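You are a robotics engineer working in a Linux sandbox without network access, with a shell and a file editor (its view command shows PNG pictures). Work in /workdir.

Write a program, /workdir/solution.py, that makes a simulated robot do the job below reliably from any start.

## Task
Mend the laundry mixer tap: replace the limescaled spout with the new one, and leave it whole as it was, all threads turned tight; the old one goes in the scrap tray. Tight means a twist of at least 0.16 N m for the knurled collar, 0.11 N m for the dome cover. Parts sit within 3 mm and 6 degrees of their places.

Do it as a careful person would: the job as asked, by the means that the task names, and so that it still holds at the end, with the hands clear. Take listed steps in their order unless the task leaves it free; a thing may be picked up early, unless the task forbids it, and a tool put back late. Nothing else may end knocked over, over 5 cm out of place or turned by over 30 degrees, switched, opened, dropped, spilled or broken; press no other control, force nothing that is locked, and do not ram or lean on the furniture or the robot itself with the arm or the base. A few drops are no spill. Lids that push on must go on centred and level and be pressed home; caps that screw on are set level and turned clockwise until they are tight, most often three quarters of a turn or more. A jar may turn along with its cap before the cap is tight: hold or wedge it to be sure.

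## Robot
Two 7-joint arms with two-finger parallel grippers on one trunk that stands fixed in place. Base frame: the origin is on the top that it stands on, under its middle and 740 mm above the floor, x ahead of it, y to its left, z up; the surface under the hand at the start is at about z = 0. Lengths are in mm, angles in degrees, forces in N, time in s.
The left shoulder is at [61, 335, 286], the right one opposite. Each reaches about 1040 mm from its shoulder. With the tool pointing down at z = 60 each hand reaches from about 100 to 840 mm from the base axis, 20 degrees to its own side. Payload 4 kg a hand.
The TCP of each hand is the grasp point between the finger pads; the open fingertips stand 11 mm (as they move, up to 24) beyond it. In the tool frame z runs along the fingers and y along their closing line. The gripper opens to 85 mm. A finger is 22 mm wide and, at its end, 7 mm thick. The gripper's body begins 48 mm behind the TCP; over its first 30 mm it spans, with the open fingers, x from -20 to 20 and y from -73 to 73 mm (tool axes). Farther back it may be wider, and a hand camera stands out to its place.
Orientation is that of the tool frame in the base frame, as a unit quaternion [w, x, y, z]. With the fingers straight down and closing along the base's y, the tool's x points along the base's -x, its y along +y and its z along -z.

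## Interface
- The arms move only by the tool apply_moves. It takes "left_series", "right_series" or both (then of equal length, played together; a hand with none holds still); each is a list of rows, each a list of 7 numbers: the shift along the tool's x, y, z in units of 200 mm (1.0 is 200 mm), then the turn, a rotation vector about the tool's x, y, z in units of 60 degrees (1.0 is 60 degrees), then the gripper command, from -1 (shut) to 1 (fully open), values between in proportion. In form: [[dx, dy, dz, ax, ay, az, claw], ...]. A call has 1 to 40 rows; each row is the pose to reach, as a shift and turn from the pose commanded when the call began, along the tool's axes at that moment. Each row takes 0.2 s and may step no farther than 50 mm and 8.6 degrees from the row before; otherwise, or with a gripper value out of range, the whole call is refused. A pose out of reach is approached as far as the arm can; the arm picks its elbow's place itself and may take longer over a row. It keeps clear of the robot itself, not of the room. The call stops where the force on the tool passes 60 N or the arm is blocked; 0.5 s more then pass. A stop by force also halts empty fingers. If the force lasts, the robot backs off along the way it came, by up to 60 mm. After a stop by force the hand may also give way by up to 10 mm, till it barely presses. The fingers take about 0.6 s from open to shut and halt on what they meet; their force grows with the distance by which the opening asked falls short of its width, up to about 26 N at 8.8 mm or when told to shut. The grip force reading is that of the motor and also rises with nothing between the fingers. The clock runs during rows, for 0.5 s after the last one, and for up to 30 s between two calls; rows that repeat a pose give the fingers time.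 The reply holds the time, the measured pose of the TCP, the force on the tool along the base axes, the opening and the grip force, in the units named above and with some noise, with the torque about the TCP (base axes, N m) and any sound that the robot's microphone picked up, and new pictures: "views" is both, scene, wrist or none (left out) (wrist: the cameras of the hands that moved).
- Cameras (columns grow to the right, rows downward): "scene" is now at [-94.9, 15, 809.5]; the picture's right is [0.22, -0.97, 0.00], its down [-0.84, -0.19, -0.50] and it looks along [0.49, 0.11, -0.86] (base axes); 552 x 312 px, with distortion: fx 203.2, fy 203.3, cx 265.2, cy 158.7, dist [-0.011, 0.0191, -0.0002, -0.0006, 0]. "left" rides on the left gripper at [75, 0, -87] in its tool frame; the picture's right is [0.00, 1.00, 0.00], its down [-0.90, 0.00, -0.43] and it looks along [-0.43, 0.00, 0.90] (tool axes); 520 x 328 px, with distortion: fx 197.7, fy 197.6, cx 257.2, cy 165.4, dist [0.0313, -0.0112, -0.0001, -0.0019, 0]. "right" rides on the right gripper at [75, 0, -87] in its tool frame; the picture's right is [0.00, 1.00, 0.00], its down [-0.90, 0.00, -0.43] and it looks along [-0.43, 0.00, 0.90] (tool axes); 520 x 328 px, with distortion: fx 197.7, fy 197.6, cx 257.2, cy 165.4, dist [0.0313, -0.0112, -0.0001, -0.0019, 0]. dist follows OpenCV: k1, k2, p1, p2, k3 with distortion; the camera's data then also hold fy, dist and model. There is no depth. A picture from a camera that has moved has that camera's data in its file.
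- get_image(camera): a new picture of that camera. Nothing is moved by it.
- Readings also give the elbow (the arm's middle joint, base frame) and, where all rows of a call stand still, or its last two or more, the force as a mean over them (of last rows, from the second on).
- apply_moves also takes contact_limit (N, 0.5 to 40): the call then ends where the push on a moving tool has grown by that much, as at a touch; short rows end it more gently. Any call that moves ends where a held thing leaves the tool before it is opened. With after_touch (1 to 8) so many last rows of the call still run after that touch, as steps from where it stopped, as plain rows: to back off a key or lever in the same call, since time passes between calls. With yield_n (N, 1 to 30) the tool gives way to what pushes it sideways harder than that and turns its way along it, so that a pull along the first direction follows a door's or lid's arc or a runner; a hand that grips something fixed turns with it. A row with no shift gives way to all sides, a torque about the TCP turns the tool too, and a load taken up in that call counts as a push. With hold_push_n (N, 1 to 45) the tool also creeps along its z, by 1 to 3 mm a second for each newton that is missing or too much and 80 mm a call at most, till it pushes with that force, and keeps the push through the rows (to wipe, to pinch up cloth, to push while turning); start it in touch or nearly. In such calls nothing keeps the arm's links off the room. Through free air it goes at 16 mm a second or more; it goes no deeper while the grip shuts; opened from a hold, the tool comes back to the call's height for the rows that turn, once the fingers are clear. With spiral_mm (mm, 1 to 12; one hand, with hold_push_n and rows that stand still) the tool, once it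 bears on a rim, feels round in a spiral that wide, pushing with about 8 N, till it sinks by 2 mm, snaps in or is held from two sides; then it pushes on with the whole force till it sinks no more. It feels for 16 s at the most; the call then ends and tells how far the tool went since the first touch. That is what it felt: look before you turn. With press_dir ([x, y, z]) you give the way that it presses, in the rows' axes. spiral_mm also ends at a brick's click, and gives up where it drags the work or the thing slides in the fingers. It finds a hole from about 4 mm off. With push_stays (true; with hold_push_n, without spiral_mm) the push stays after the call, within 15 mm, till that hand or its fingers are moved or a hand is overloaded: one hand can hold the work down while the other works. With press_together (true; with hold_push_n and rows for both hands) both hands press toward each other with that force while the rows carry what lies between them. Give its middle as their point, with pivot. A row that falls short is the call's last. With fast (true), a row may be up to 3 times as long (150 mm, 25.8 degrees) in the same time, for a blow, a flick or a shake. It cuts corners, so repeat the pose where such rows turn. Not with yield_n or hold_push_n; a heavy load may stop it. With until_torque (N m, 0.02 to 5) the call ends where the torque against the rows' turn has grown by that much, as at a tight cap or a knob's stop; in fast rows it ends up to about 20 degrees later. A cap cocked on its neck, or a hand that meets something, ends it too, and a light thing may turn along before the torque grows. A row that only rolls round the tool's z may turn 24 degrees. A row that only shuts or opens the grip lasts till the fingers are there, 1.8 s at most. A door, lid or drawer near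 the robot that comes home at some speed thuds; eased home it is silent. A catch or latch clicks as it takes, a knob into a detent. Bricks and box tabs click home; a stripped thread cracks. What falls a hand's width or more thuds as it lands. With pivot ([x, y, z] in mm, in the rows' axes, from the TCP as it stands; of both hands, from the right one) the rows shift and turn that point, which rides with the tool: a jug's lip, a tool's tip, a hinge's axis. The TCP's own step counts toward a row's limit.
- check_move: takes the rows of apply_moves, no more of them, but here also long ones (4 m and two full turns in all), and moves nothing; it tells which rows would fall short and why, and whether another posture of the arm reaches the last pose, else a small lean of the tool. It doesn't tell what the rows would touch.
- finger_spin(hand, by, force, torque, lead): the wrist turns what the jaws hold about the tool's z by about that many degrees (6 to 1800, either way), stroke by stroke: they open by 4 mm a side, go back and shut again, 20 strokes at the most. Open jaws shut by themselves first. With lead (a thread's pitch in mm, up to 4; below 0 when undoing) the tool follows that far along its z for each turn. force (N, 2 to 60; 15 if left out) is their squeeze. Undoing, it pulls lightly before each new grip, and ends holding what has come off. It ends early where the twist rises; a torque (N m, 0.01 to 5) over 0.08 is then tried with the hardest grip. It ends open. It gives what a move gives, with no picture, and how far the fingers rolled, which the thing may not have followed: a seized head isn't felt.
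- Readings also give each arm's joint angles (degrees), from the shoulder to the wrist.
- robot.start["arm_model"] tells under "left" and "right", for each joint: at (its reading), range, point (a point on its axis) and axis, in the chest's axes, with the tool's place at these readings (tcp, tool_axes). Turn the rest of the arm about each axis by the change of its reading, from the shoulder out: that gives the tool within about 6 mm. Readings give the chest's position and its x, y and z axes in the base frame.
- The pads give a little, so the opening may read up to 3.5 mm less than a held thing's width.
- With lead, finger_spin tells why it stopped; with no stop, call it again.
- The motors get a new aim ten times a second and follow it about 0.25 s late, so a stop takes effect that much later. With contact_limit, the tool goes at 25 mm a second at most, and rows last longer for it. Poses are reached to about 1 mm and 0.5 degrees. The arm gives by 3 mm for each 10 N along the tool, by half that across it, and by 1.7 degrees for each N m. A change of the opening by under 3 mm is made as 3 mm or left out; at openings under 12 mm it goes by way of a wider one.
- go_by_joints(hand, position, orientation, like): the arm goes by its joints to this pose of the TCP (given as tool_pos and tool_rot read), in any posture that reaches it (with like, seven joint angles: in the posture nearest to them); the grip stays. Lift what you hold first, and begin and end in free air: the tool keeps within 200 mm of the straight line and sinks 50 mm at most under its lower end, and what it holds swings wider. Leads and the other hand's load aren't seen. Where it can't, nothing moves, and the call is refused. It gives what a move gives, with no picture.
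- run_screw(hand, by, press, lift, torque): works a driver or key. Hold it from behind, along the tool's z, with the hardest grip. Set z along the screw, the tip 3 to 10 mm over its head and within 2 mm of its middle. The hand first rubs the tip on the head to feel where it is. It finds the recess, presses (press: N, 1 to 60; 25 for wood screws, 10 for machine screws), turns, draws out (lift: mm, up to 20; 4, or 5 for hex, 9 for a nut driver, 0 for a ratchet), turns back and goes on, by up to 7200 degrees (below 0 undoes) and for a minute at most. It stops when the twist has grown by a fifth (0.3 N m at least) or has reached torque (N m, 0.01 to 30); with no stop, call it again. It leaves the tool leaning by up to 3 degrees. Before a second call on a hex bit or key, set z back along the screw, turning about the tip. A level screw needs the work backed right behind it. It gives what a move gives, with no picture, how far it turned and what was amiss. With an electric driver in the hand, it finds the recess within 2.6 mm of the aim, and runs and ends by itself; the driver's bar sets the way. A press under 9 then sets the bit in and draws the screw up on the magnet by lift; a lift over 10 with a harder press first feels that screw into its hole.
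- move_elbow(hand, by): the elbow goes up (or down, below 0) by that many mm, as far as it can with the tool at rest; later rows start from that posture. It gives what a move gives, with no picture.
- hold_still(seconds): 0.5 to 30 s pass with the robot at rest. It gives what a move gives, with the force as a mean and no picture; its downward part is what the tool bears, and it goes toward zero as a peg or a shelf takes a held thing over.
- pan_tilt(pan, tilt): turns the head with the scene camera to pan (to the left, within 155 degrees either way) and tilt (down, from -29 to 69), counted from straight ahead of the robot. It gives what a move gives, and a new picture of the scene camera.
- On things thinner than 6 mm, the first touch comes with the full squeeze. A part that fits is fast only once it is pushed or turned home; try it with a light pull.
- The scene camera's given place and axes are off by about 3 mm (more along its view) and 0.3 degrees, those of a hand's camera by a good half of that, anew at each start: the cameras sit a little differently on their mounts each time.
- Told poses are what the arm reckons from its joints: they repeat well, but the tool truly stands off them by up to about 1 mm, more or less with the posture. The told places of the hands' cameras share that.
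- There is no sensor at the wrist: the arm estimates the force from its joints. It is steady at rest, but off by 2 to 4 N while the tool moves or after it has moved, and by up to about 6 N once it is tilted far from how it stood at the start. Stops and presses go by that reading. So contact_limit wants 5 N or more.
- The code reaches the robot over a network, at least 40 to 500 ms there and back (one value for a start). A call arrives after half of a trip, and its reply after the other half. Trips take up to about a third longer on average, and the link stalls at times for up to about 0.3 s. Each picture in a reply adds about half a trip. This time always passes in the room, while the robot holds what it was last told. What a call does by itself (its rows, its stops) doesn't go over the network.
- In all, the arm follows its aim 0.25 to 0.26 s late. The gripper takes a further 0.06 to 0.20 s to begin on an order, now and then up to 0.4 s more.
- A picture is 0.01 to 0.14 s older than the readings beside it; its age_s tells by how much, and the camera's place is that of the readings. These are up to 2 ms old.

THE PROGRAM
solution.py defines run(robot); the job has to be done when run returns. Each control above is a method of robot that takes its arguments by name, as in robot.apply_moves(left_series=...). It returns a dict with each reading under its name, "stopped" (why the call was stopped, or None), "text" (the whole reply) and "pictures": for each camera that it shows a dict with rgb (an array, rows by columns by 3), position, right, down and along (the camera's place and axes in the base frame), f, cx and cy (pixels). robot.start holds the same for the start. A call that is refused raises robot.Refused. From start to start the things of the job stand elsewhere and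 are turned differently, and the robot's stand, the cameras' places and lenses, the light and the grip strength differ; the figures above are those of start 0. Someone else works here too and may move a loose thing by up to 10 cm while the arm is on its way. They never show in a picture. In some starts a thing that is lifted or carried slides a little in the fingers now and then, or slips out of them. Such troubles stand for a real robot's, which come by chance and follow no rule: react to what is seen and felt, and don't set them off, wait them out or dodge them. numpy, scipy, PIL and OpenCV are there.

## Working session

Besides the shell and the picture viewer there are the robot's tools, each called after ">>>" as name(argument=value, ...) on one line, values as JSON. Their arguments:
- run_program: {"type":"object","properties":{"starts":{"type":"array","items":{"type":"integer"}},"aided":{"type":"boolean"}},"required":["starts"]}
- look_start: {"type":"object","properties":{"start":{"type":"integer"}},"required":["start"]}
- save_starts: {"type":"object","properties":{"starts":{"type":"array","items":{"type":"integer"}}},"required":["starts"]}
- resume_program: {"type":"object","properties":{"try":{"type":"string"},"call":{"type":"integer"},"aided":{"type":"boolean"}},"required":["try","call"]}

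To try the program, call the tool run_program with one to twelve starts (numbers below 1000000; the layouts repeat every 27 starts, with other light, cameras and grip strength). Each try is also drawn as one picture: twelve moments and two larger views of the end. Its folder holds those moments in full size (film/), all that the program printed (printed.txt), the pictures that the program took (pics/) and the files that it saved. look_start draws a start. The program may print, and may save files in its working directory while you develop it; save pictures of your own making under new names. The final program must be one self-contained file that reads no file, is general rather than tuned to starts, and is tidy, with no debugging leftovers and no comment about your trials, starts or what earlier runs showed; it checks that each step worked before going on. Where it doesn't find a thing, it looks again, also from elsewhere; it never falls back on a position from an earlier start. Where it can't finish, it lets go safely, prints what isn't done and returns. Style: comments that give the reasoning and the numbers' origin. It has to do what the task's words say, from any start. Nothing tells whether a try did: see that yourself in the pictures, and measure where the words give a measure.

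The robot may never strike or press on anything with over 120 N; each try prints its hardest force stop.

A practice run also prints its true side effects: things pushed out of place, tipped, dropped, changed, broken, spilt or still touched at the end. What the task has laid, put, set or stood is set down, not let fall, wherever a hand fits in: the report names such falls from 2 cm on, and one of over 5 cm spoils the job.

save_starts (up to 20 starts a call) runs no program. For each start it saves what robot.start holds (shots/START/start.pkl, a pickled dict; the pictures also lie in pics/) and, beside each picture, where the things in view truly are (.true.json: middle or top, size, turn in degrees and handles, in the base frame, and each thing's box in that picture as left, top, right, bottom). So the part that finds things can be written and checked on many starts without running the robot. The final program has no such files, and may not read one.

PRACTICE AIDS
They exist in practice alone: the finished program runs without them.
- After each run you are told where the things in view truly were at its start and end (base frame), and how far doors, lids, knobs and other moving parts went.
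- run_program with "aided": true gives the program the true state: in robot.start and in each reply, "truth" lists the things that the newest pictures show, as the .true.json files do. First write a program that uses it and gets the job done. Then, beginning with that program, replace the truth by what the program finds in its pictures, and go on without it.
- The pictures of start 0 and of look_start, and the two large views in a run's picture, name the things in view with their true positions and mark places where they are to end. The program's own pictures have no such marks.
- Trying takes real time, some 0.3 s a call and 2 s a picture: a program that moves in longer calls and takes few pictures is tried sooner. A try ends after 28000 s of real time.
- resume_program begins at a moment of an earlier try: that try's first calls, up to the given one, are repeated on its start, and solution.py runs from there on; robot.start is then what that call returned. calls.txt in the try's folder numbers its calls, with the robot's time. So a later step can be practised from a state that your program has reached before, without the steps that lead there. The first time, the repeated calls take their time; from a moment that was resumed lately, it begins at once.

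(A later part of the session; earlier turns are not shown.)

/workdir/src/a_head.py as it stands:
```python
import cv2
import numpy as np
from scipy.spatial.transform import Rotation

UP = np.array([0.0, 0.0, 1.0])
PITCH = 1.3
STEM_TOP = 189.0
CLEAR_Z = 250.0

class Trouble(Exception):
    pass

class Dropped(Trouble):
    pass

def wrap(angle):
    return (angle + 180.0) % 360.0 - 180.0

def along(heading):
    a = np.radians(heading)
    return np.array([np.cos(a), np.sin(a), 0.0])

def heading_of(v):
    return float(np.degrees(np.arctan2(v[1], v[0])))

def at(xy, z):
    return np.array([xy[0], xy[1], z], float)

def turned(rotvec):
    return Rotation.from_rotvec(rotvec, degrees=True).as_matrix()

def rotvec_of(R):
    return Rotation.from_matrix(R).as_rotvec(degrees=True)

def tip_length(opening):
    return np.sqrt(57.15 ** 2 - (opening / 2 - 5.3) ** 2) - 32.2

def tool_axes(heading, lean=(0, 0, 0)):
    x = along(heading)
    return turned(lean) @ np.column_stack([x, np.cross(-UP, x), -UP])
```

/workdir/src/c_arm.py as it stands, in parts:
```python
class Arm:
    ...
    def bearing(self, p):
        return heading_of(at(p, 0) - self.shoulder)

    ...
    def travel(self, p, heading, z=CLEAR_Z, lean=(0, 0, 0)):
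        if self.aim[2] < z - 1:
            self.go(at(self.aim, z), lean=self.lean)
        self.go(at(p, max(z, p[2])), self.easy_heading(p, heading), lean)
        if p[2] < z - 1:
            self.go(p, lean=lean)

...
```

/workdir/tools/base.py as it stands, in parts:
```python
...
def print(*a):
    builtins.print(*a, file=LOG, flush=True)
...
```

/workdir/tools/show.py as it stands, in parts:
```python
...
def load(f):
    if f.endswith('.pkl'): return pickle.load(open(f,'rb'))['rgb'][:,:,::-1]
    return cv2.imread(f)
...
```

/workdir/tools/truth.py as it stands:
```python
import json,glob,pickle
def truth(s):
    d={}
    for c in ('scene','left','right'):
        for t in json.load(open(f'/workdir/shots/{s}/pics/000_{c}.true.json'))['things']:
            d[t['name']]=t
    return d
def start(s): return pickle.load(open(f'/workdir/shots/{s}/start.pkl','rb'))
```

View /workdir/view/a.png

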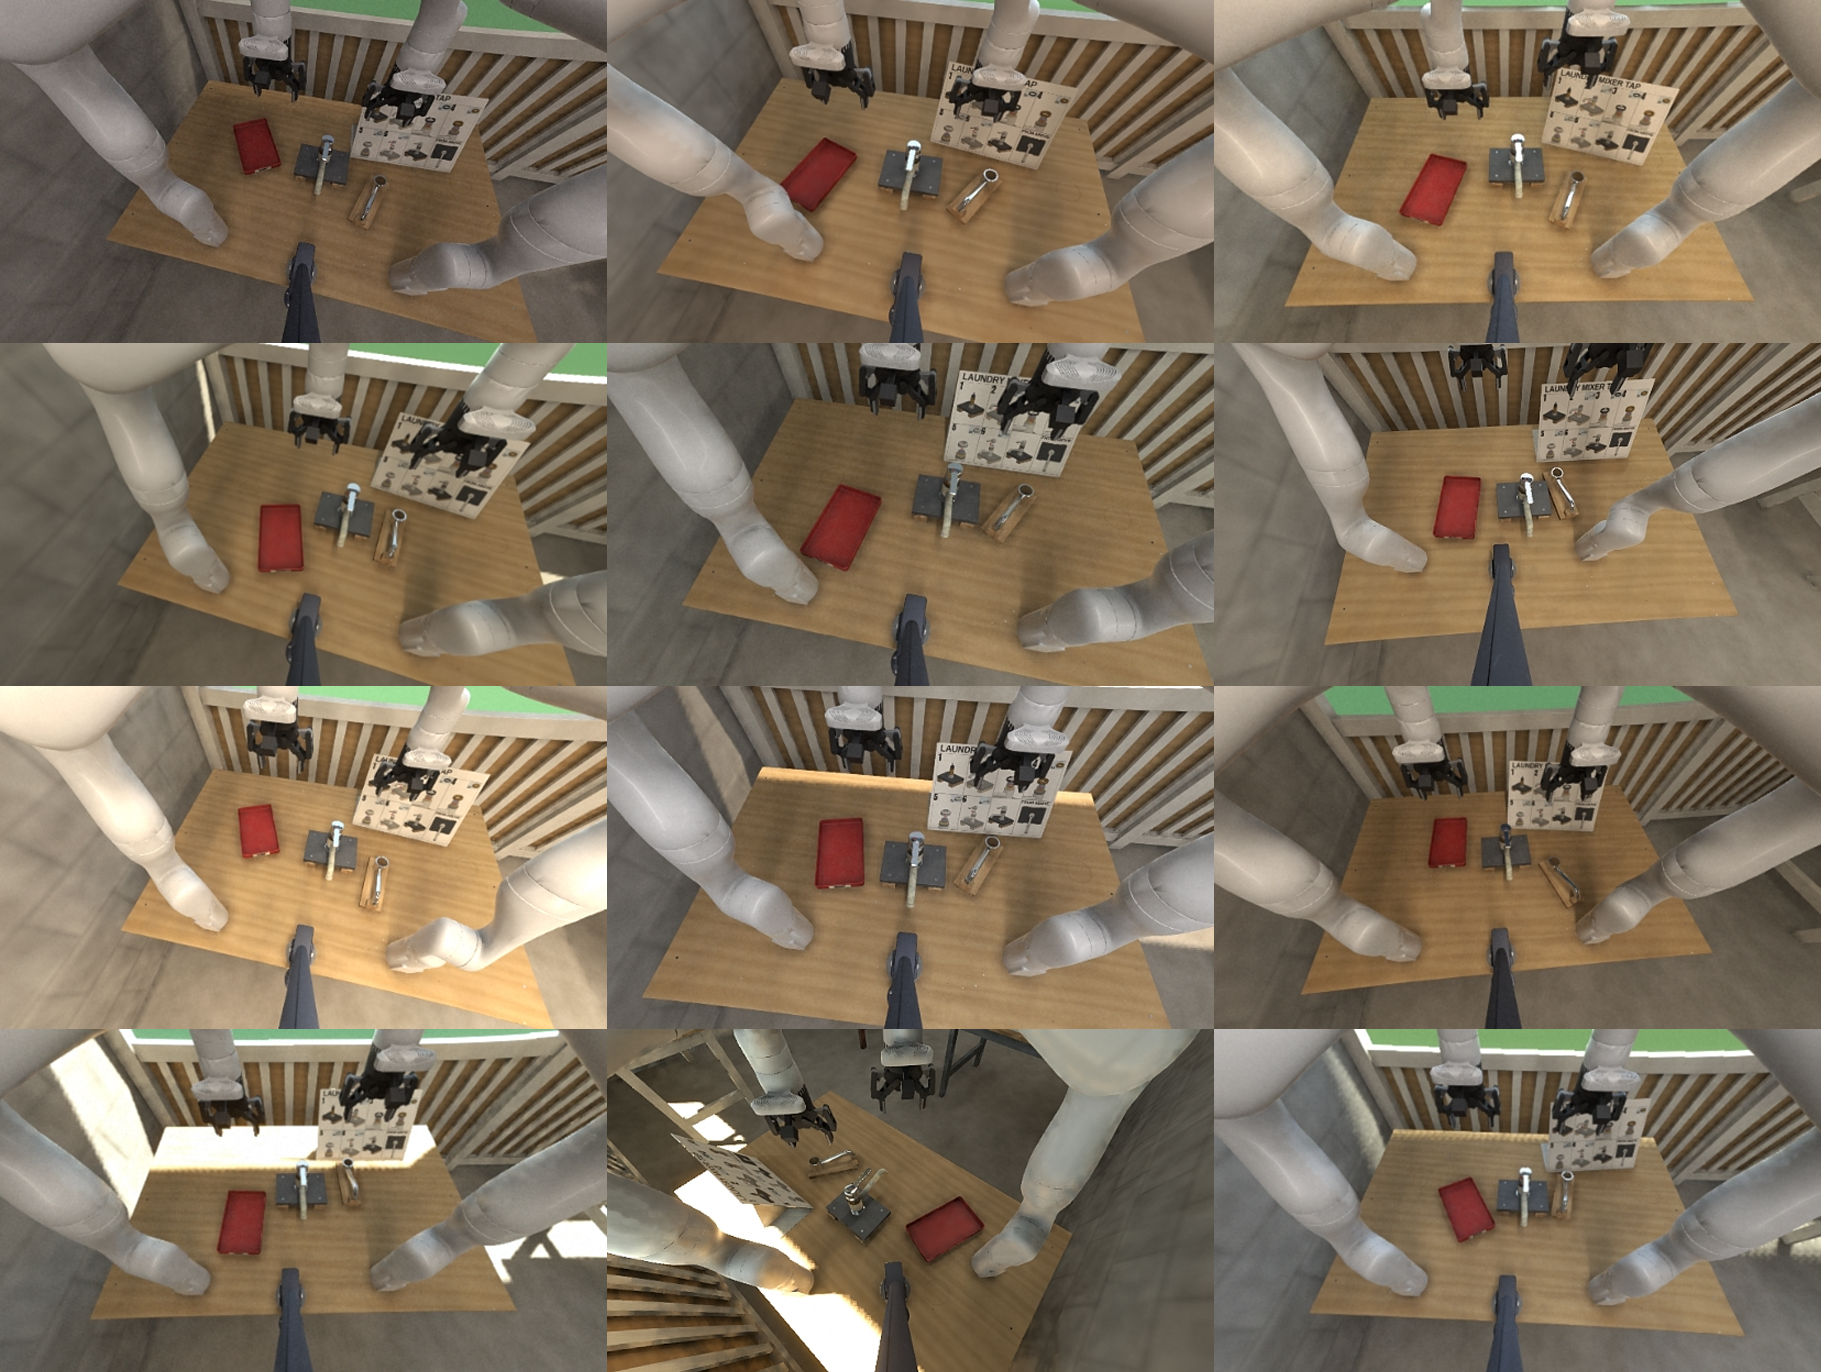

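```bash
cd /workdir && python3 -c "
import sys; sys.path.insert(0,'tools')
from truth import *
import pprint
s=start(0)
pprint.pprint(s['arm_model'],width=160)
print([k for k in s])
"; grep -rn "check_move" runs/*/solution.py | head -3; grep -n "reach" runs/017_start*/log.txt | cut -c1-420
```

```text
{'left': {'at': [13.71, 3.23, -19.19, 82.08, 1.09, 94.74, 147.16],
          'axis': [[0.0, 0.0, -1.0],
                   [0.2369, 0.9715, 0.0],
                   [0.0547, -0.0133, 0.9984],
                   [0.5426, 0.8398, -0.0185],
                   [0.8377, -0.5395, 0.0849],
                   [0.5414, 0.8408, 0.0005],
                   [0.0022, -0.0008, -1.0]],
          'point': [[60.0, 330.0, -128.3],
                    [61.3, 335.2, 0.0],
                    [74.3, 338.6, 210.1],
                    [82.3, 330.5, 420.2],
                    [253.5, 212.7, 438.1],
                    [342.1, 155.4, 447.0],
                    [342.4, 155.1, 279.6]],
          'range': [[-175.0, 175.0], [-126.0, 126.0], [-175.0, 175.0], [2.0, 145.0], [-175.0, 175.0], [-117.0, 117.0], [-175.0, 175.0]],
          'slides': [False, False, False, False, False, False, False],
          'tcp': [342.7, 155.0, 137.5],
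          'tool_axes': [[-1.0, -0.0011, -0.0022], [-0.0011, 1.0, -0.0008], [0.0022, -0.0008, -1.0]]},
 'right': {'at': [10.26, 6.53, -27.22, 84.22, 3.1, 89.54, 142.63],
           'axis': [[0.0, 0.0, 1.0],
                    [-0.1782, 0.984, 0.0],
                    [-0.1119, -0.0203, -0.9935],
                    [-0.6056, 0.7941, 0.052],
                    [-0.7951, -0.6065, 0.0006],
                    [-0.6065, 0.7951, -0.002],
                    [-0.0072, -0.0029, 1.0]],
           'point': [[60.0, -330.0, -128.3],
                     [61.0, -335.3, 0.0],
                     [85.6, -337.3, 209.0],
                     [105.3, -328.0, 418.4],
                     [267.2, -196.5, 418.6],
                     [351.3, -132.1, 418.5],
                     [352.4, -131.5, 251.1]],
           'range': [[-175.0, 175.0], [-126.0, 126.0], [-175.0, 175.0], [2.0, 145.0], [-175.0, 175.0], [-117.0, 117.0], [-175.0, 175.0]],
           'slides': [False, False, False, False, False, False, False],
           'tcp': [353.4, -131.1, 109.1],
           'tool_axes': [[-1.0, 0.0006, -0.0072], [0.0006, 1.0, 0.0029], [0.0072, 0.0029, -1.0]]}}
['stopped', 'text', 't', 'left_tool_pos', 'left_tool_rot', 'left_ft_force', 'left_moment', 'left_opening', 'left_gripper_force', 'left_joint angles', 'left_elbow', 'right_tool_pos', 'right_tool_rot', 'right_ft_force', 'right_moment', 'right_opening', 'right_gripper_force', 'right_joint angles', 'right_elbow', 'chest position', 'chest axes', 'head pan, tilt', 'pictures', 'arm_model']
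runs/017_start1/log.txt:218:#197 t314 l move<go<travel<job p 130.0 -200.1 168.7 h -82.5 tl 0.1 -0.1 F -0.3 0.3 0.4 Mz 0.05 w 48.5 g 40 J 49 62 -79 78 60 86 -41 left hand out of reach, approached as far as the arm can: row 4 (row 4: the arm would meet the other arm; shor
runs/017_start1/log.txt:219:TROUBLE Trouble('the left arm did not arrive: out of reach')
runs/017_start10/log.txt:230:#207 t401 r move<go<job p 206.8 -198.1 119.4 h 115.0 tl -4.8 9.3 F 1.0 2.1 -3.1 Mz 0.02 w 20.8 g 38 J -92 -32 -86 145 -50 58 159 right hand out of reach, approached as far as the arm can: row 8 (row 8: joint 4 at its end (1 is at the shoul
runs/017_start10/log.txt:231:TROUBLE Trouble('the right arm did not arrive: out of reach')
runs/017_start21/log.txt:259:#232 t368 r move<feel<job p 252.7 -270.4 93.7 h 17.9 tl -0.2 -0.0 F 1.2 0.0 1.0 Mz 0.02 w 50.0 g 0 J -39 45 -87 145 62 53 -77 right hand out of reach, approached as far as the arm can: row 3 (row 3: joint 4 at its end (1 is at the shoul
```

```bash
cd /workdir && grep -n "reach" runs/017_start*/log.txt | cut -c200-; cat runs/017_start21/calls.txt | sed -n 228,236p | cut -c1-400; grep -n -E "INHAND|LOCATE|TIGHT|SNAP|PULL|SPOTS" runs/017_start21/log.txt | cut -c1-160
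```

```text
ar as the arm can: row 4 (row 4: the arm would meet the other arm; shor

r as the arm can: row 8 (row 8: joint 4 at its end (1 is at the shoul

s the arm can: row 3 (row 3: joint 4 at its end (1 is at the shoul
228 363.2 s apply_moves
229 364.2 s apply_moves
230 365.0 s apply_moves
231 366.0 s apply_moves
232 367.5 s apply_moves
233 368.9 s apply_moves
234 368.9 s get_image
235 369.8 s apply_moves
236 372.0 s apply_moves
38:SPOTS left [array([280.,  40.,   0.]), array([560.,  60.,   0.]), array([ 260., -150.,    0.]), array([330., 170.,   0.])]
51:INHAND tap handle off [0.2 0.3 7. ] tilt 0 yaw -180.0 w 44.8
55:INHAND tap handle up [0.1 0.5 7.1] tilt 0 yaw -180.0 w 44.8
59:INHAND tap handle down [0.4 0.2 6.5] tilt 0 yaw -180.0 w 44.8
93:PULL dome 4 0.0 [ 5.3  2.2 -2.4]
100:PULL dome 5 1.1 [ 2.  -0.8 -0.1]
107:PULL dome 6 2.4 [-1.4  3.2 -1.7]
109:INHAND dome cover off [-0.6  0.9 13.6] tilt 0 yaw -73.0 w 46.9
113:INHAND dome cover up [-0.9  0.3 14.2] tilt 0 yaw -73.0 w 46.9
117:INHAND dome cover down [-0.2  0.8 13.8] tilt 0 yaw -73.1 w 46.9
151:PULL collar 4 0.0 [ 2.   1.9 -1.9]
158:PULL collar 5 0.0 [ 2.2 -0.8 -3. ]
165:PULL collar 6 0.0 [ 0.5  1.9 -6.4]
172:PULL collar 7 0.1 [ 4.3  2.2 -2.5]
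179:PULL collar 8 2.8 [ 0.6  2.3 -1.7]
181:INHAND knurled collar off [-0.8  1.1 17.1] tilt 0 yaw 167.0 w 46.5
185:INHAND knurled collar up [-0.9  0.9 17.2] tilt 0 yaw 167.0 w 46.5
189:INHAND knurled collar down [-0.4  1.1 17.4] tilt 0 yaw 166.7 w 46.5
206:INHAND glide ring off [-0.3  0.1 18.2] tilt 1 yaw -71.0 w 49.3
210:INHAND glide ring up [-0.7  0.1 18.4] tilt 1 yaw -71.0 w 49.3
214:INHAND glide ring down [-1.1  0.3 18.5] tilt 1 yaw -75.5 w 48.3
228:INHAND limescaled spout grip [65.1 -0.  11.1] tilt 1 yaw -180.0 w 20.6
232:INHAND limescaled spout up [64.4  0.  11.6] tilt 1 yaw -180.0 w 20.6
238:INHAND limescaled spout down [63.2  0.6 26.1] tilt 12 yaw -180.0 w 20.6
251:LOCATE new 250 [0. 0.] 0.0
254:LOCATE new 150 [0. 0.] 0.0
262:INHAND new spout grip [62.7  0.4 36. ] tilt 0 yaw -179.9 w 0.0
266:INHAND new spout up [ 66.4   0.8 200.4] tilt 0 yaw -179.9 w 0.0
269:INHAND new spout over [-41.5 200.7 195.8] tilt 0 yaw -162.0 w 0.0
274:INHAND new spout in [-149.2  401.8  165.5] tilt 0 yaw -162.0 w 0.0
278:INHAND new spout seat [-149.5  401.1   62.5] tilt 0 yaw -162.0 w 0.0
288:LOCATE glide ring 170 [-1. -1.] 0
291:LOCATE glide ring 90 [0. 0.] 0
300:INHAND glide ring grip [-0.3  0.  18.6] tilt 0 yaw -74.5 w 48.3
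303:INHAND glide ring up [-0.3  0.4 18.7] tilt 0 yaw -75.5 w 48.3
306:INHAND glide ring over [-1.2  0.5 18.3] tilt 0 yaw -75.0 w 48.3
311:INHAND glide ring in [-0.7  0.7 18.8] tilt 0 yaw -75.0 w 48.3
314:INHAND glide ring seat [-1.4  0.2 18. ] tilt 0 yaw -75.0 w 48.3
322:LOCATE knurled collar 170 [-1.  0.] 0
325:LOCATE knurled collar 90 [0. 0.] 0
334:INHAND knurled collar grip [ 0.4  0.7 18.7] tilt 0 yaw 166.7 w 46.5
337:INHAND knurled collar up [ 0.1  0.2 24.8] tilt 0 yaw 165.7 w 45.8
340:INHAND knurled collar over [-0.7  0.7 23.9] tilt 1 yaw 165.0 w 45.8
345:INHAND knurled collar in [-0.7  0.4 24.6] tilt 1 yaw 165.0 w 45.8
348:INHAND knurled collar seat [-0.6  0.5 24.7] tilt 0 yaw 165.0 w 45.8
386:TIGHT collar 8 0.89 45.8 -107.6
388:TIGHT collar 8 1.2 46.5 -109.3
390:TIGHT collar 8 1.0 46.9 -111.9
392:TIGHT collar 8 0.82 47.2 -114.7
394:TIGHT collar 8 0.8 47.2 -117.2
396:TIGHT collar 8 0.71 47.6 -120.0
404:LOCATE dome cover 170 [-1. -1.] 0
407:LOCATE dome cover 90 [0. 0.] 0
416:INHAND dome cover grip [-0.1  0.7 14.5] tilt 0 yaw -73.1 w 46.5
419:INHAND dome cover up [ 0.1 -0.  14.2] tilt 0 yaw -73.1 w 46.5
422:INHAND dome cover over [-1.1  1.1 14.5] tilt 0 yaw -74.0 w 46.5
427:INHAND dome cover in [-0.9 -0.3 14.6] tilt 0 yaw -74.0 w 46.5
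430:INHAND dome cover seat [-0.7  0.5 14.7] tilt 0 yaw -74.0 w 46.5
456:TIGHT dome 5 0.86 46.5 -107.0
458:TIGHT dome 5 1.15 46.9 -109.2
460:TIGHT dome 5 0.81 47.2 -112.0
462:TIGHT dome 5 0.8 47.6 -114.6
464:TIGHT dome 5 0.84 47.9 -117.3
466:TIGHT dome 5 0.65 47.9 -119.7
474:LOCATE tap handle 170 [1. 0.] 0
477:LOCATE tap handle 90 [0. 0.] 0
486:INHAND tap handle grip [ 0.6 -0.1  6.7] tilt 0 yaw -180.0 w 44.8
489:INHAND tap handle up [0.7 0.1 6.9] tilt 0 yaw -180.0 w 44.8
492:INHAND tap handle over [0.3 0.5 6.8] tilt 0 yaw -180.0 w 44.8
497:INHAND tap handle in [0.4 0.7 7.2] tilt 0 yaw -180.0 w 44.8
500:INHAND tap handle seat [0.4 0.5 6.4] tilt 0 yaw -180.0 w 44.8
516:SNAP [-6.5  4.5 22.4] True
```

```bash
cd /workdir && cat > tools/rec.py <<'EOF'
import pickle, cv2, numpy as np, glob
def pics(run):
    out=[]
    with open(f'/workdir/runs/{run}/pics.pkl','rb') as f:
        while True:
            try: d=pickle.load(f)
            except EOFError: break
            d['rgb']=cv2.imdecode(d['rgb'],1); out.append(d)
    return out
def sheet(ims,cols=4,scale=1,out='/workdir/view/a.png',labels=None):
    ims=[cv2.resize(np.ascontiguousarray(i),None,fx=scale,fy=scale,interpolation=cv2.INTER_CUBIC) if scale!=1 else np.ascontiguousarray(i) for i in ims]
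    h=max(i.shape[0] for i in ims); w=max(i.shape[1] for i in ims)
    ims=[cv2.copyMakeBorder(i,0,h-i.shape[0],0,w-i.shape[1],cv2.BORDER_CONSTANT) for i in ims]
    if labels:
        for i,l in zip(ims,labels): cv2.putText(i,str(l),(3,14),0,0.5,(0,0,0),3); cv2.putText(i,str(l),(3,14),0,0.5,(0,255,255),1)
    while len(ims)%cols: ims.append(np.zeros_like(ims[0]))
    cv2.imwrite(out,np.vstack([np.hstack(ims[r:r+cols]) for r in range(0,len(ims),cols)]))
def show(ps,cols=4,scale=0.9,out='/workdir/view/a.png'):
    sheet([p['rgb'][:,:,::-1] for p in ps],cols,scale,out,['%d %s'%(p['n'],p['where']) for p in ps])
EOF
python3 -c "
import sys; sys.path.insert(0,'tools')
from rec import *
p=pics('017_start21'); print(len(p)); show(p[:20])
show(p[20:44],out='view/b.png')
"
```

```text
92
```

View /workdir/view/a.png

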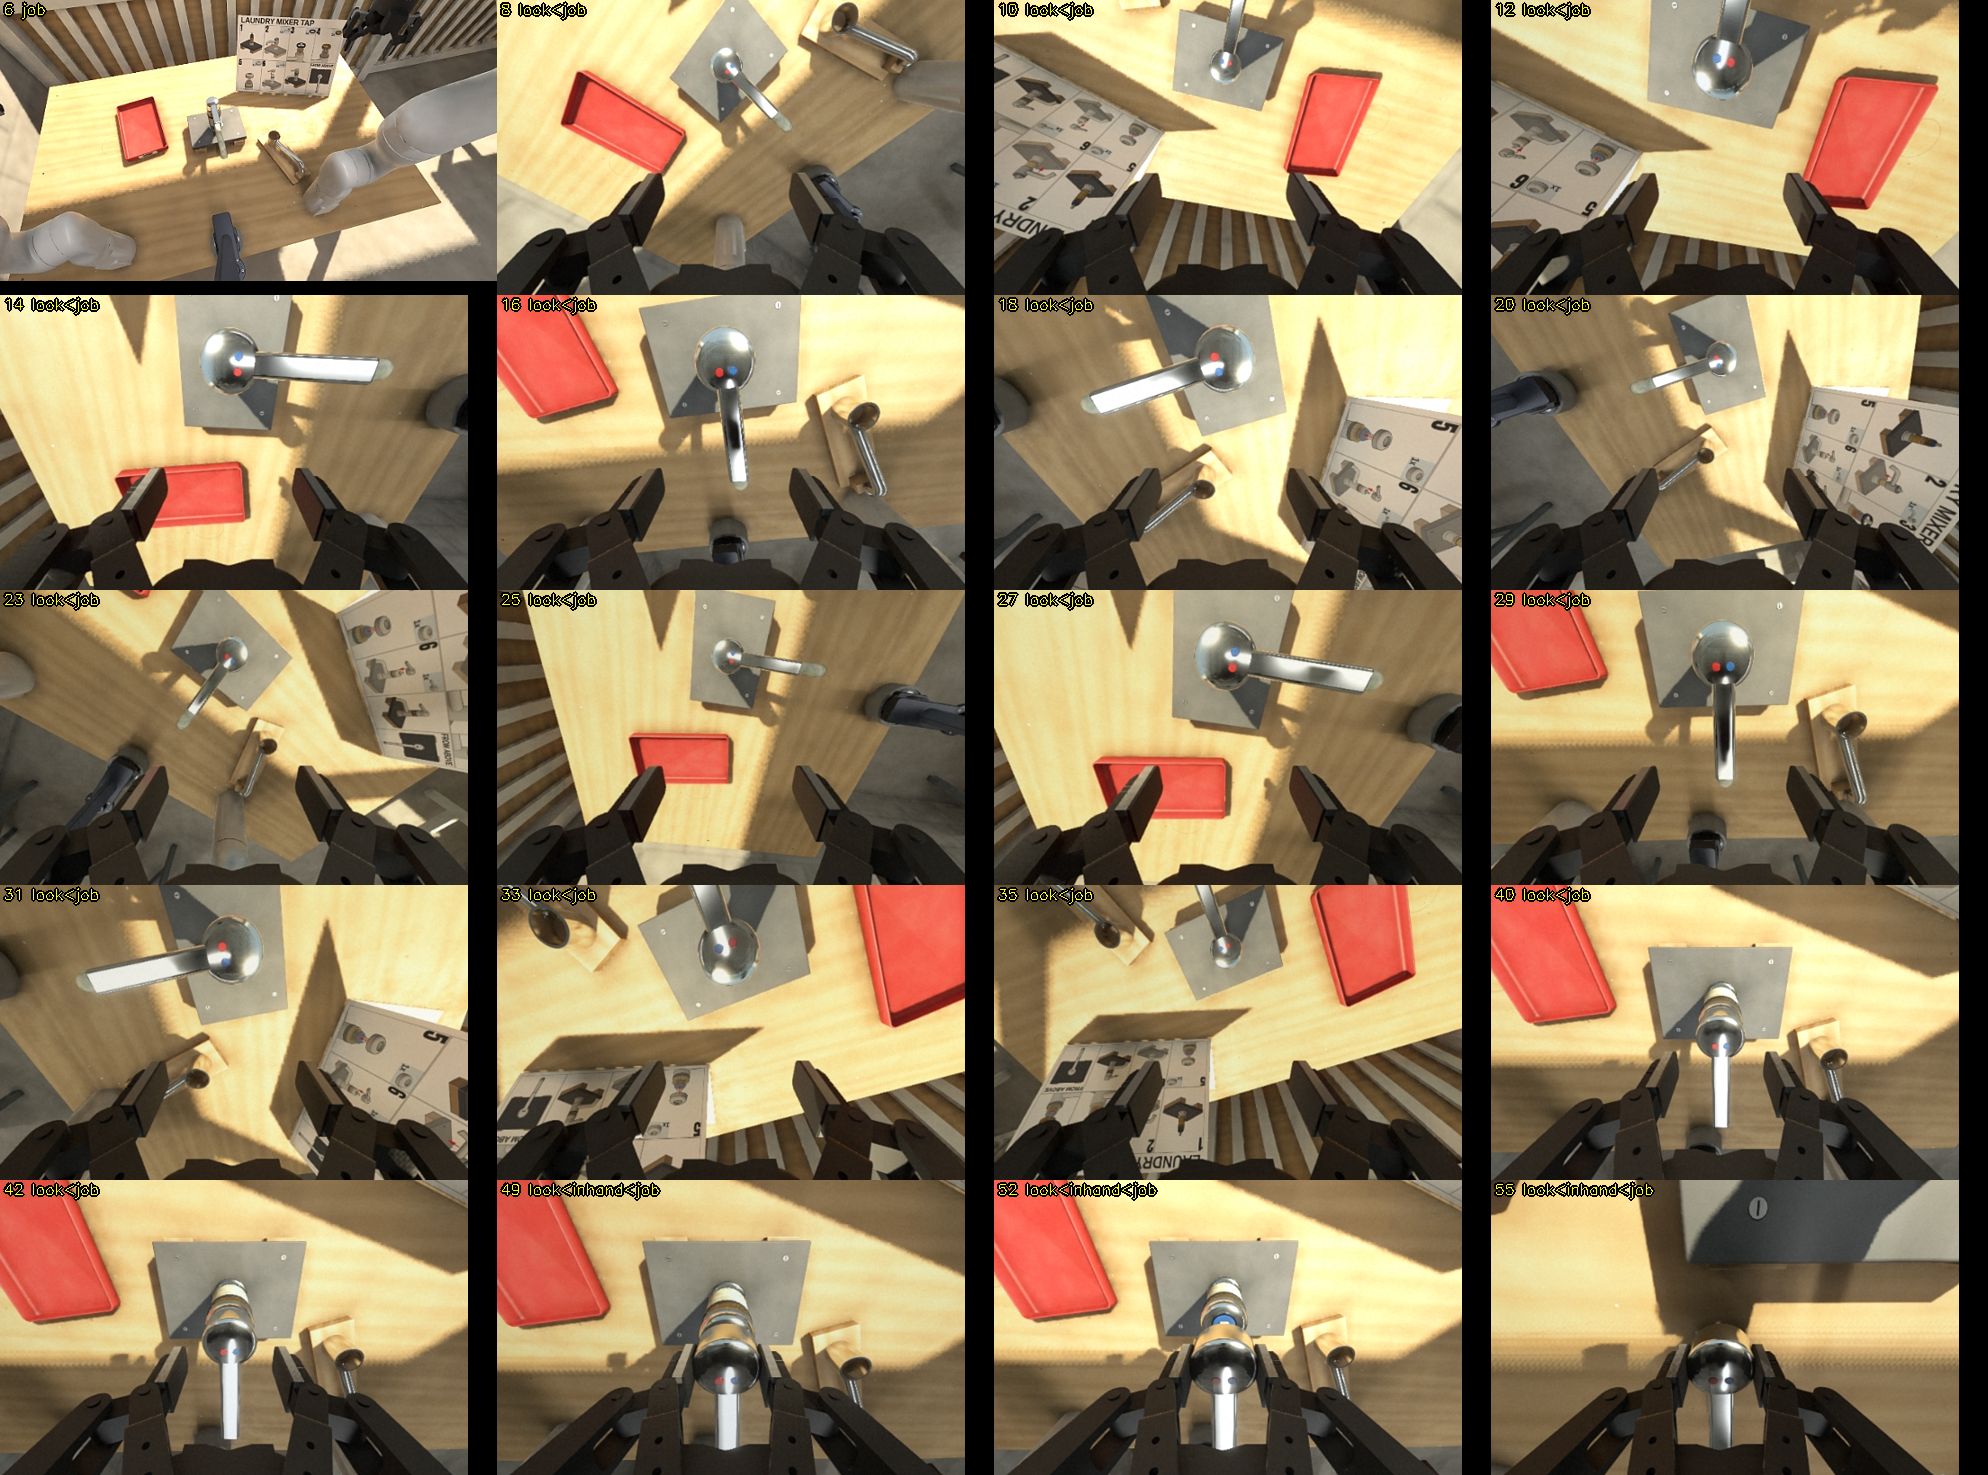

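View /workdir/view/b.png

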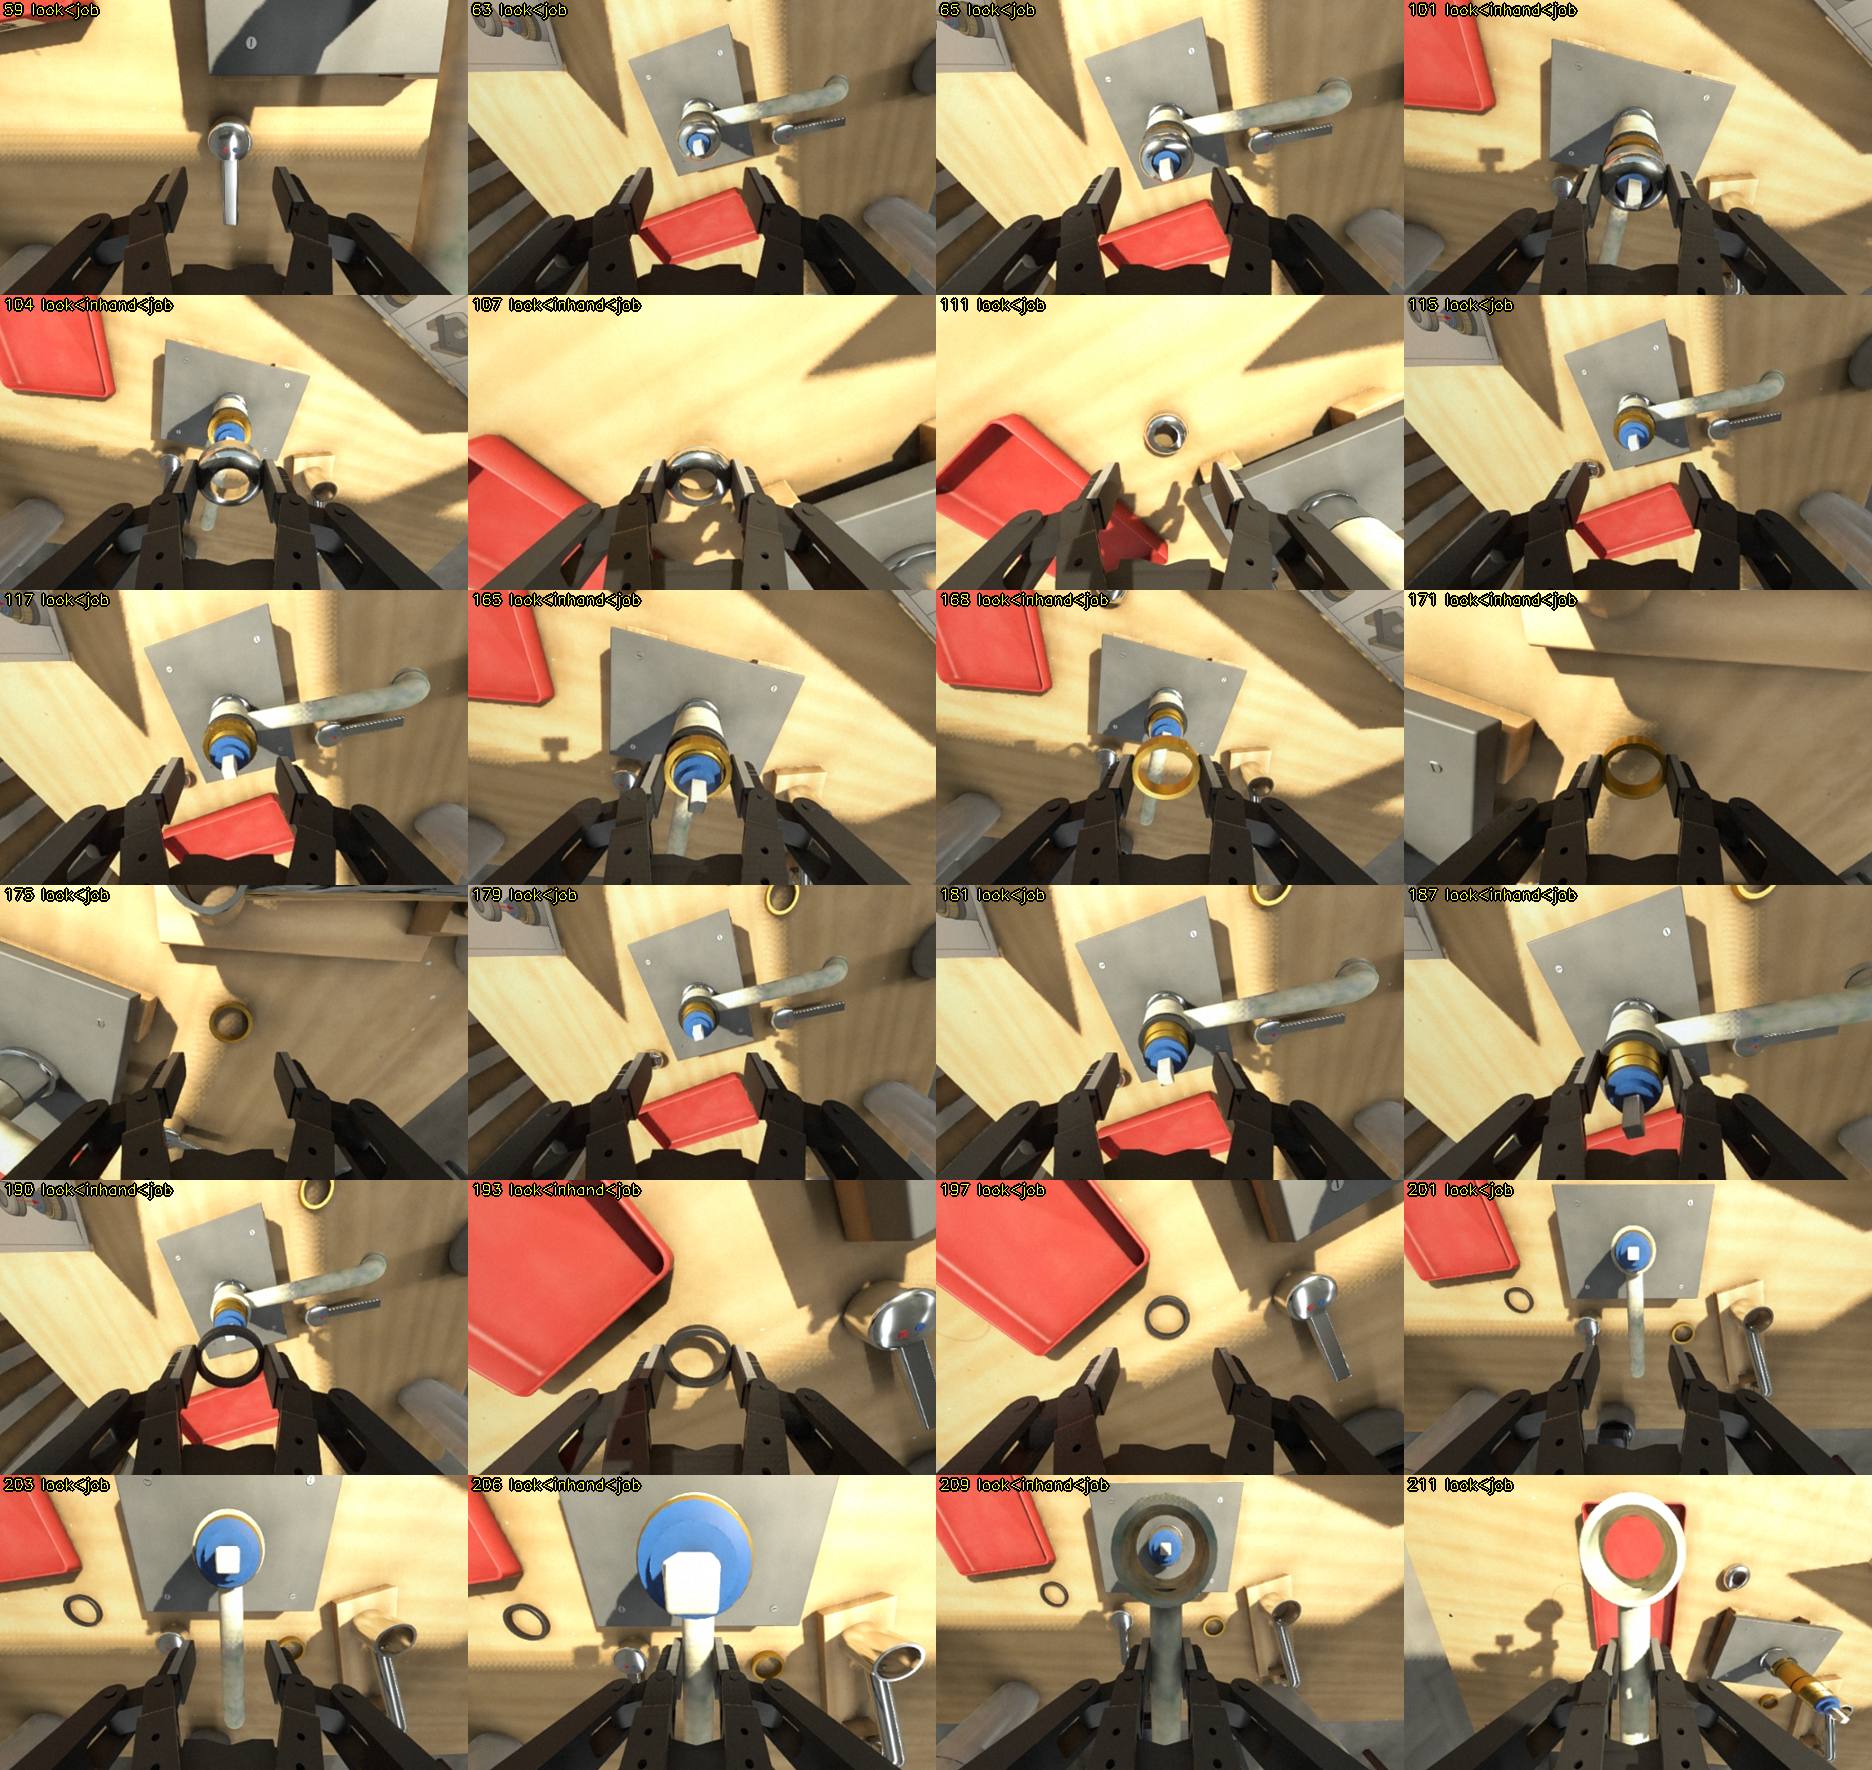

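```bash
cd /workdir && python3 -c "
import sys; sys.path.insert(0,'tools')
from rec import *
for r in ('017_start21','017_start10'):
  for p in pics(r)[::2]:
    c=p['cam']
    if c=='scene': continue
    s=p['state']; print(p['n'],c[0],np.round(s[c+'_tool_pos']),np.round(s[c+'_elbow']),np.round(s[c+'_joint angles']))
" | awk 'NR%2==0' | head -50
cat > src/x_check.py <<'EOF'
def run(robot):
    L, R = Arm(robot, 'left'), Arm(robot, 'right')
    R.travel([300,-440,420], R.bearing([300,-440]), z=420)
    L.travel([300,440,420], L.bearing([300,440]), z=420)
    def chk(arm, route):
        R0 = tool_axes(arm.heading, arm.lean); rows=[]; h0=arm.heading; p0=arm.aim
        for p,h,l in route:
            p=np.array(p,float); n=int(abs(h-h0)//60)+1
            for k in range(1,n+1):
                rows.append([*(R0.T @ (p0+(p-p0)*k/n - arm.aim) / 200), *(rotvec_of(R0.T @ tool_axes(h0+(h-h0)*k/n, l)) / 60), arm.claw])
            h0=h;p0=p
        r=robot.check_move(**{arm.side+'_series':rows})
        print(len(rows), {k:v for k,v in r.items()})
    z=(0,0,0)
    chk(L,[((557,239,250),98,z),((557,239,70),98,z),((557,239,250),98,z),((350,74,250),135,z),((350,74,128),135,z)])
    chk(L,[((557,239,250),98,z),((557,239,70),98,z),((557,239,250),98,z),((350,74,250),-225,z),((350,74,128),-225,z)])
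    chk(R,[((557,239,250),98,z),((557,239,70),98,z)])
    chk(L,[((211,-211,250),-65,z),((211,-211,40),-65,z)])
    chk(R,[((211,-211,250),-65,z),((211,-211,40),-65,z)])
EOF
cat src/a_head.py src/c_arm.py src/x_check.py > solution.py
```

```text
14 l [417.  20. 251.] [258. 275. 653.] [ 17.  30. -38.  84.  19.  72.  30.]
23 r [365. -93. 380.] [ 129. -300.  700.] [ 28.  10. -12.  82.   2.  88.  -1.]
31 r [ 406. -119.  250.] [ 183. -302.  687.] [ 15.  18. -21.  98.   7.  66.  40.]
42 l [420. -50. 232.] [220. 171. 641.] [ 46.  32.  -0.  76.   0.  71. -46.]
59 l [280.  40. 100.] [179. 193. 666.] [ 51.  26.  -2. 119.   2.  35. -54.]
104 l [420. -50. 240.] [368. 260. 564.] [ 14.  50. -71.  74.  46.  86. -93.]
117 l [420. -50. 198.] [428. 264. 480.] [ 12.  63. -88.  78.  64.  94.  16.]
175 l [ 260. -149.  100.] [388. 133. 460.] [ 33.  66. -77.  86.  65.  80. -46.]
190 l [420. -51. 240.] [424. 257. 484.] [ 13.  63. -94.  73.  64. 101.  17.]
203 l [355. -50. 170.] [366. 253. 565.] [ 16.  49. -68.  90.  47.  73. -91.]
213 l [525. 245. 110.] [341. 487. 557.] [-28.  51. -68. 107.  66.  59. -76.]
227 r [ 252. -271.  150.] [  69. -337.  706.] [ -6.   2. -24. 140.   1.  38.   0.]
243 r [462. 151. 224.] [ 362. -146.  515.] [ 33.  58. -58.  46.  46.  93. -70.]
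257 l [328. 168.  90.] [317. 400. 612.] [-13.  40. -63. 127.  52.  46. -53.]
269 l [420. -50. 239.] [323. 243. 602.] [ 20.  42. -52.  74.  32.  80. -83.]
282 l [ 248. -122.  170.] [338. 168. 558.] [ 32.  50. -68.  88.  48.  75. -38.]
294 l [ 259. -150.  241.] [320. 159. 569.] [ 35.  48. -70.  75.  45.  86. -32.]
347 l [420. -49. 250.] [119.  37. 582.] [ 80.  44.  70.  76. -41.  87. 106.]
361 l [559.  59.  24.] [263. -17. 410.] [ 61.  72.  73.  81. -69.  77.  44.]
371 l [421. -49. 178.] [107. -46. 469.] [ 85.  63.  92.  83. -64.  94. -13.]
416 l [280.  40.  27.] [163.  98. 622.] [ 67.  37.  20. 123. -29.  26. -24.]
426 l [420. -50. 218.] [167. 108. 627.] [ 66.  35.  34.  78. -20.  72. -31.]
10 l [370. 142. 380.] [113. 324. 703.] [ 13.   8. -21.  86.   3.  87. 127.]
18 l [290.  51. 250.] [135. 286. 698.] [  34.   12.  -19.  105.    5.   64. -134.]
27 r [267. 179. 250.] [ 144. -101.  628.] [  71.   35.    6.   67.   -4.   78. -123.]
35 r [374. 122. 380.] [ 272. -165.  610.] [ 39.  40. -45.  43.  28. 104. 112.]
53 r [304. 120. 240.] [ 270. -184.  620.] [ 36.  38. -46.  77.  27.  76.  52.]
66 r [304. 120. 209.] [ 204. -152.  639.] [ 52.  33. -15.  81.   9.  68. -66.]
106 r [340. -50. 100.] [ 54.  21. 518.] [ 93.  56.  83. 115. -60.  71.  60.]
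163 r [304. 120. 240.] [ 25. -22. 571.] [ 98.  46.  75.  80. -45.  87.  96.]
176 r [304. 120. 188.] [ 40. -28. 578.] [ 96.  45.  64.  85. -41.  76. -26.]
192 r [510.  50. 100.] [226. -25. 523.] [ 63.  55.  48.  72. -41.  70.  27.]
204 r [350.  74. 260.] [ 125. -132.  651.] [ 74.  29.  32.  80. -15.  75.  94.]
```

>>> run_program(starts=[10], aided=true)

```text
start 10: the program ran to its end; ended at 18 s after 10 calls; force stops 0; side effects: none; picture: runs/018_start10/film.png
truly, at the start (base frame, mm): new spout middle [559.0, 226.0, 59.0], turned 8.0 degrees; glide ring middle [305.0, 120.0, 134.0], turned 45.0 degrees; knurled collar middle [304.0, 120.0, 145.0], turned 45.0 degrees; dome cover middle [304.0, 120.0, 160.0], turned 45.0 degrees; tap handle middle [331.0, 93.0, 190.0], turned 45.0 degrees; limescaled spout middle [360.0, 65.0, 117.0], turned 45.0 degrees; mixer scrap top [211.0, -211.0, 4.0], turned 25.0 degrees
truly, at the end (base frame, mm): new spout middle [559.0, 226.0, 59.0], turned 8.0 degrees; glide ring middle [305.0, 120.0, 134.0], turned 45.0 degrees; knurled collar middle [304.0, 120.0, 145.0], turned 45.0 degrees; dome cover middle [304.0, 120.0, 160.0], turned 45.0 degrees; tap handle middle [331.0, 93.0, 190.0], turned 45.0 degrees; limescaled spout middle [360.0, 65.0, 117.0], turned 45.0 degrees; mixer scrap top [211.0, -211.0, 4.0], turned 25.0 degrees; leaflet middle [431.0, 526.0, 133.0], turned 45.0 degrees
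, 8.0], 'yaw': 45.0, 'tilt': 1, 'foot_top_z': [130.0, 139.0]}, {'name': 'knurled collar', 'centre': [304.0, 120.0, 145.0], 'size': [48.0, 48.0, 12.0], 'yaw': 45.0, 'tilt': 0, 'foot_top_z': [139.0, 151.0]}, {'name': 'dome cover', 'centre': [304.0, 120.0, 160.0], 'size': [48.0, 48.0, 18.0], 'yaw': 45.0, 'tilt': 0, 'foot_top_z': [151.0, 169.0]}, {'name': 'tap handle', 'centre': [331.0, 93.0, 190.0], 'size': [45.0, 121.0, 40.0], 'yaw': 45.0, 'tilt': 0, 'foot_top_z': [171.0, 210.0]}, {'name': 'limescaled spout', 'centre': [360.0, 65.0, 117.0], 'size': [48.0, 204.0, 77.0], 'yaw': 45.0, 'tilt': 1, 'foot_top_z': [77.0, 158.0]}, {'name': 'mixer scrap', 'top': [211.0, -211.0, 4.0], 'size': [154.0, 264.0], 'yaw': 25.0}, {'name': 'leaflet', 'centre': [431.0, 526.0, 133.0], 'size': [420.0, 193.0, 265.0], 'yaw': 45.0, 'tilt': 0, 'foot_top_z': [0.0, 265.0]}], 'pictures': {}}
2 {'stopped': None, 'text': 'right hand would fall short: row 2 (row 2: joint 4 at its end (1 is at the shoulder); short by 72.0 mm and 0.0 degrees; no clear posture reaches the last pose from here; it does with the tool turned by [-14.0, 5.0, 0.0] degrees about the base axes)', 'right hand would fall short': 'row 2 (row 2: joint 4 at its end (1 is at the shoulder); short by 72.0 mm and 0.0 degrees; no clear posture reaches the last pose from here; it does with the tool turned by [-14.0, 5.0, 0.0] degrees about the base axes)', 'truth': [{'name': 'new spout', 'centre': [559.0, 226.0, 59.0], 'size': [48.0, 204.0, 77.0], 'yaw': 8.0, 'tilt': 0, 'foot_top_z': [20.0, 97.0]}, {'name': 'glide ring', 'centre': [305.0, 120.0, 134.0], 'size': [50.0, 50.0, 8.0], 'yaw': 45.0, 'tilt': 1, 'foot_top_z': [130.0, 139.0]}, {'name': 'knurled collar', 'centre': [304.0, 120.0, 145.0], 'size': [48.0, 48.0, 12.0], 'yaw': 45.0, 'tilt': 0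, 'foot_top_z': [139.0, 151.0]}, {'name': 'dome cover', 'centre': [304.0, 120.0, 160.0], 'size': [48.0, 48.0, 18.0], 'yaw': 45.0, 'tilt': 0, 'foot_top_z': [151.0, 169.0]}, {'name': 'tap handle', 'centre': [331.0, 93.0, 190.0], 'size': [45.0, 121.0, 40.0], 'yaw': 45.0, 'tilt': 0, 'foot_top_z': [171.0, 210.0]}, {'name': 'limescaled spout', 'centre': [360.0, 65.0, 117.0], 'size': [48.0, 204.0, 77.0], 'yaw': 45.0, 'tilt': 1, 'foot_top_z': [77.0, 158.0]}, {'name': 'mixer scrap', 'top': [211.0, -211.0, 4.0], 'size': [154.0, 264.0], 'yaw': 25.0}, {'name': 'leaflet', 'centre': [431.0, 526.0, 133.0], 'size': [420.0, 193.0, 265.0], 'yaw': 45.0, 'tilt': 0, 'foot_top_z': [0.0, 265.0]}], 'pictures': {}}
```

```bash
cd /workdir && sed "s/'truth'.*//" runs/018_start10/printed.txt | cut -c1-700
```

```text
6 {'stopped': None, 'text': 'every row is in reach', 'every row is in reach': '', 
11 {'stopped': None, 'text': 'every row is in reach', 'every row is in reach': '', 
4 {'stopped': None, 'text': 'right hand would fall short: row 3, 4 (row 3: joint 4 at its end (1 is at the shoulder); short by 89.0 mm and 14.0 degrees; no clear posture reaches the last pose from here; it does with the tool turned by [12.0, -9.0, 0.0] degrees about the base axes)', 'right hand would fall short': 'row 3, 4 (row 3: joint 4 at its end (1 is at the shoulder); short by 89.0 mm and 14.0 degrees; no clear posture reaches the last pose from here; it does with the tool turned by [12.0, -9.0, 0.0] degrees about the base axes)', 
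3 {'stopped': None, 'text': 'every row is in reach', 'every row is in reach': '', 
2 {'stopped': None, 'text': 'right hand would fall short: row 2 (row 2: joint 4 at its end (1 is at the shoulder); short by 72.0 mm and 0.0 degrees; no clear posture reaches the last pose from here; it does with the tool turned by [-14.0, 5.0, 0.0] degrees about the base axes)', 'right hand would fall short': 'row 2 (row 2: joint 4 at its end (1 is at the shoulder); short by 72.0 mm and 0.0 degrees; no clear posture reaches the last pose from here; it does with the tool turned by [-14.0, 5.0, 0.0] degrees about the base axes)', 
```

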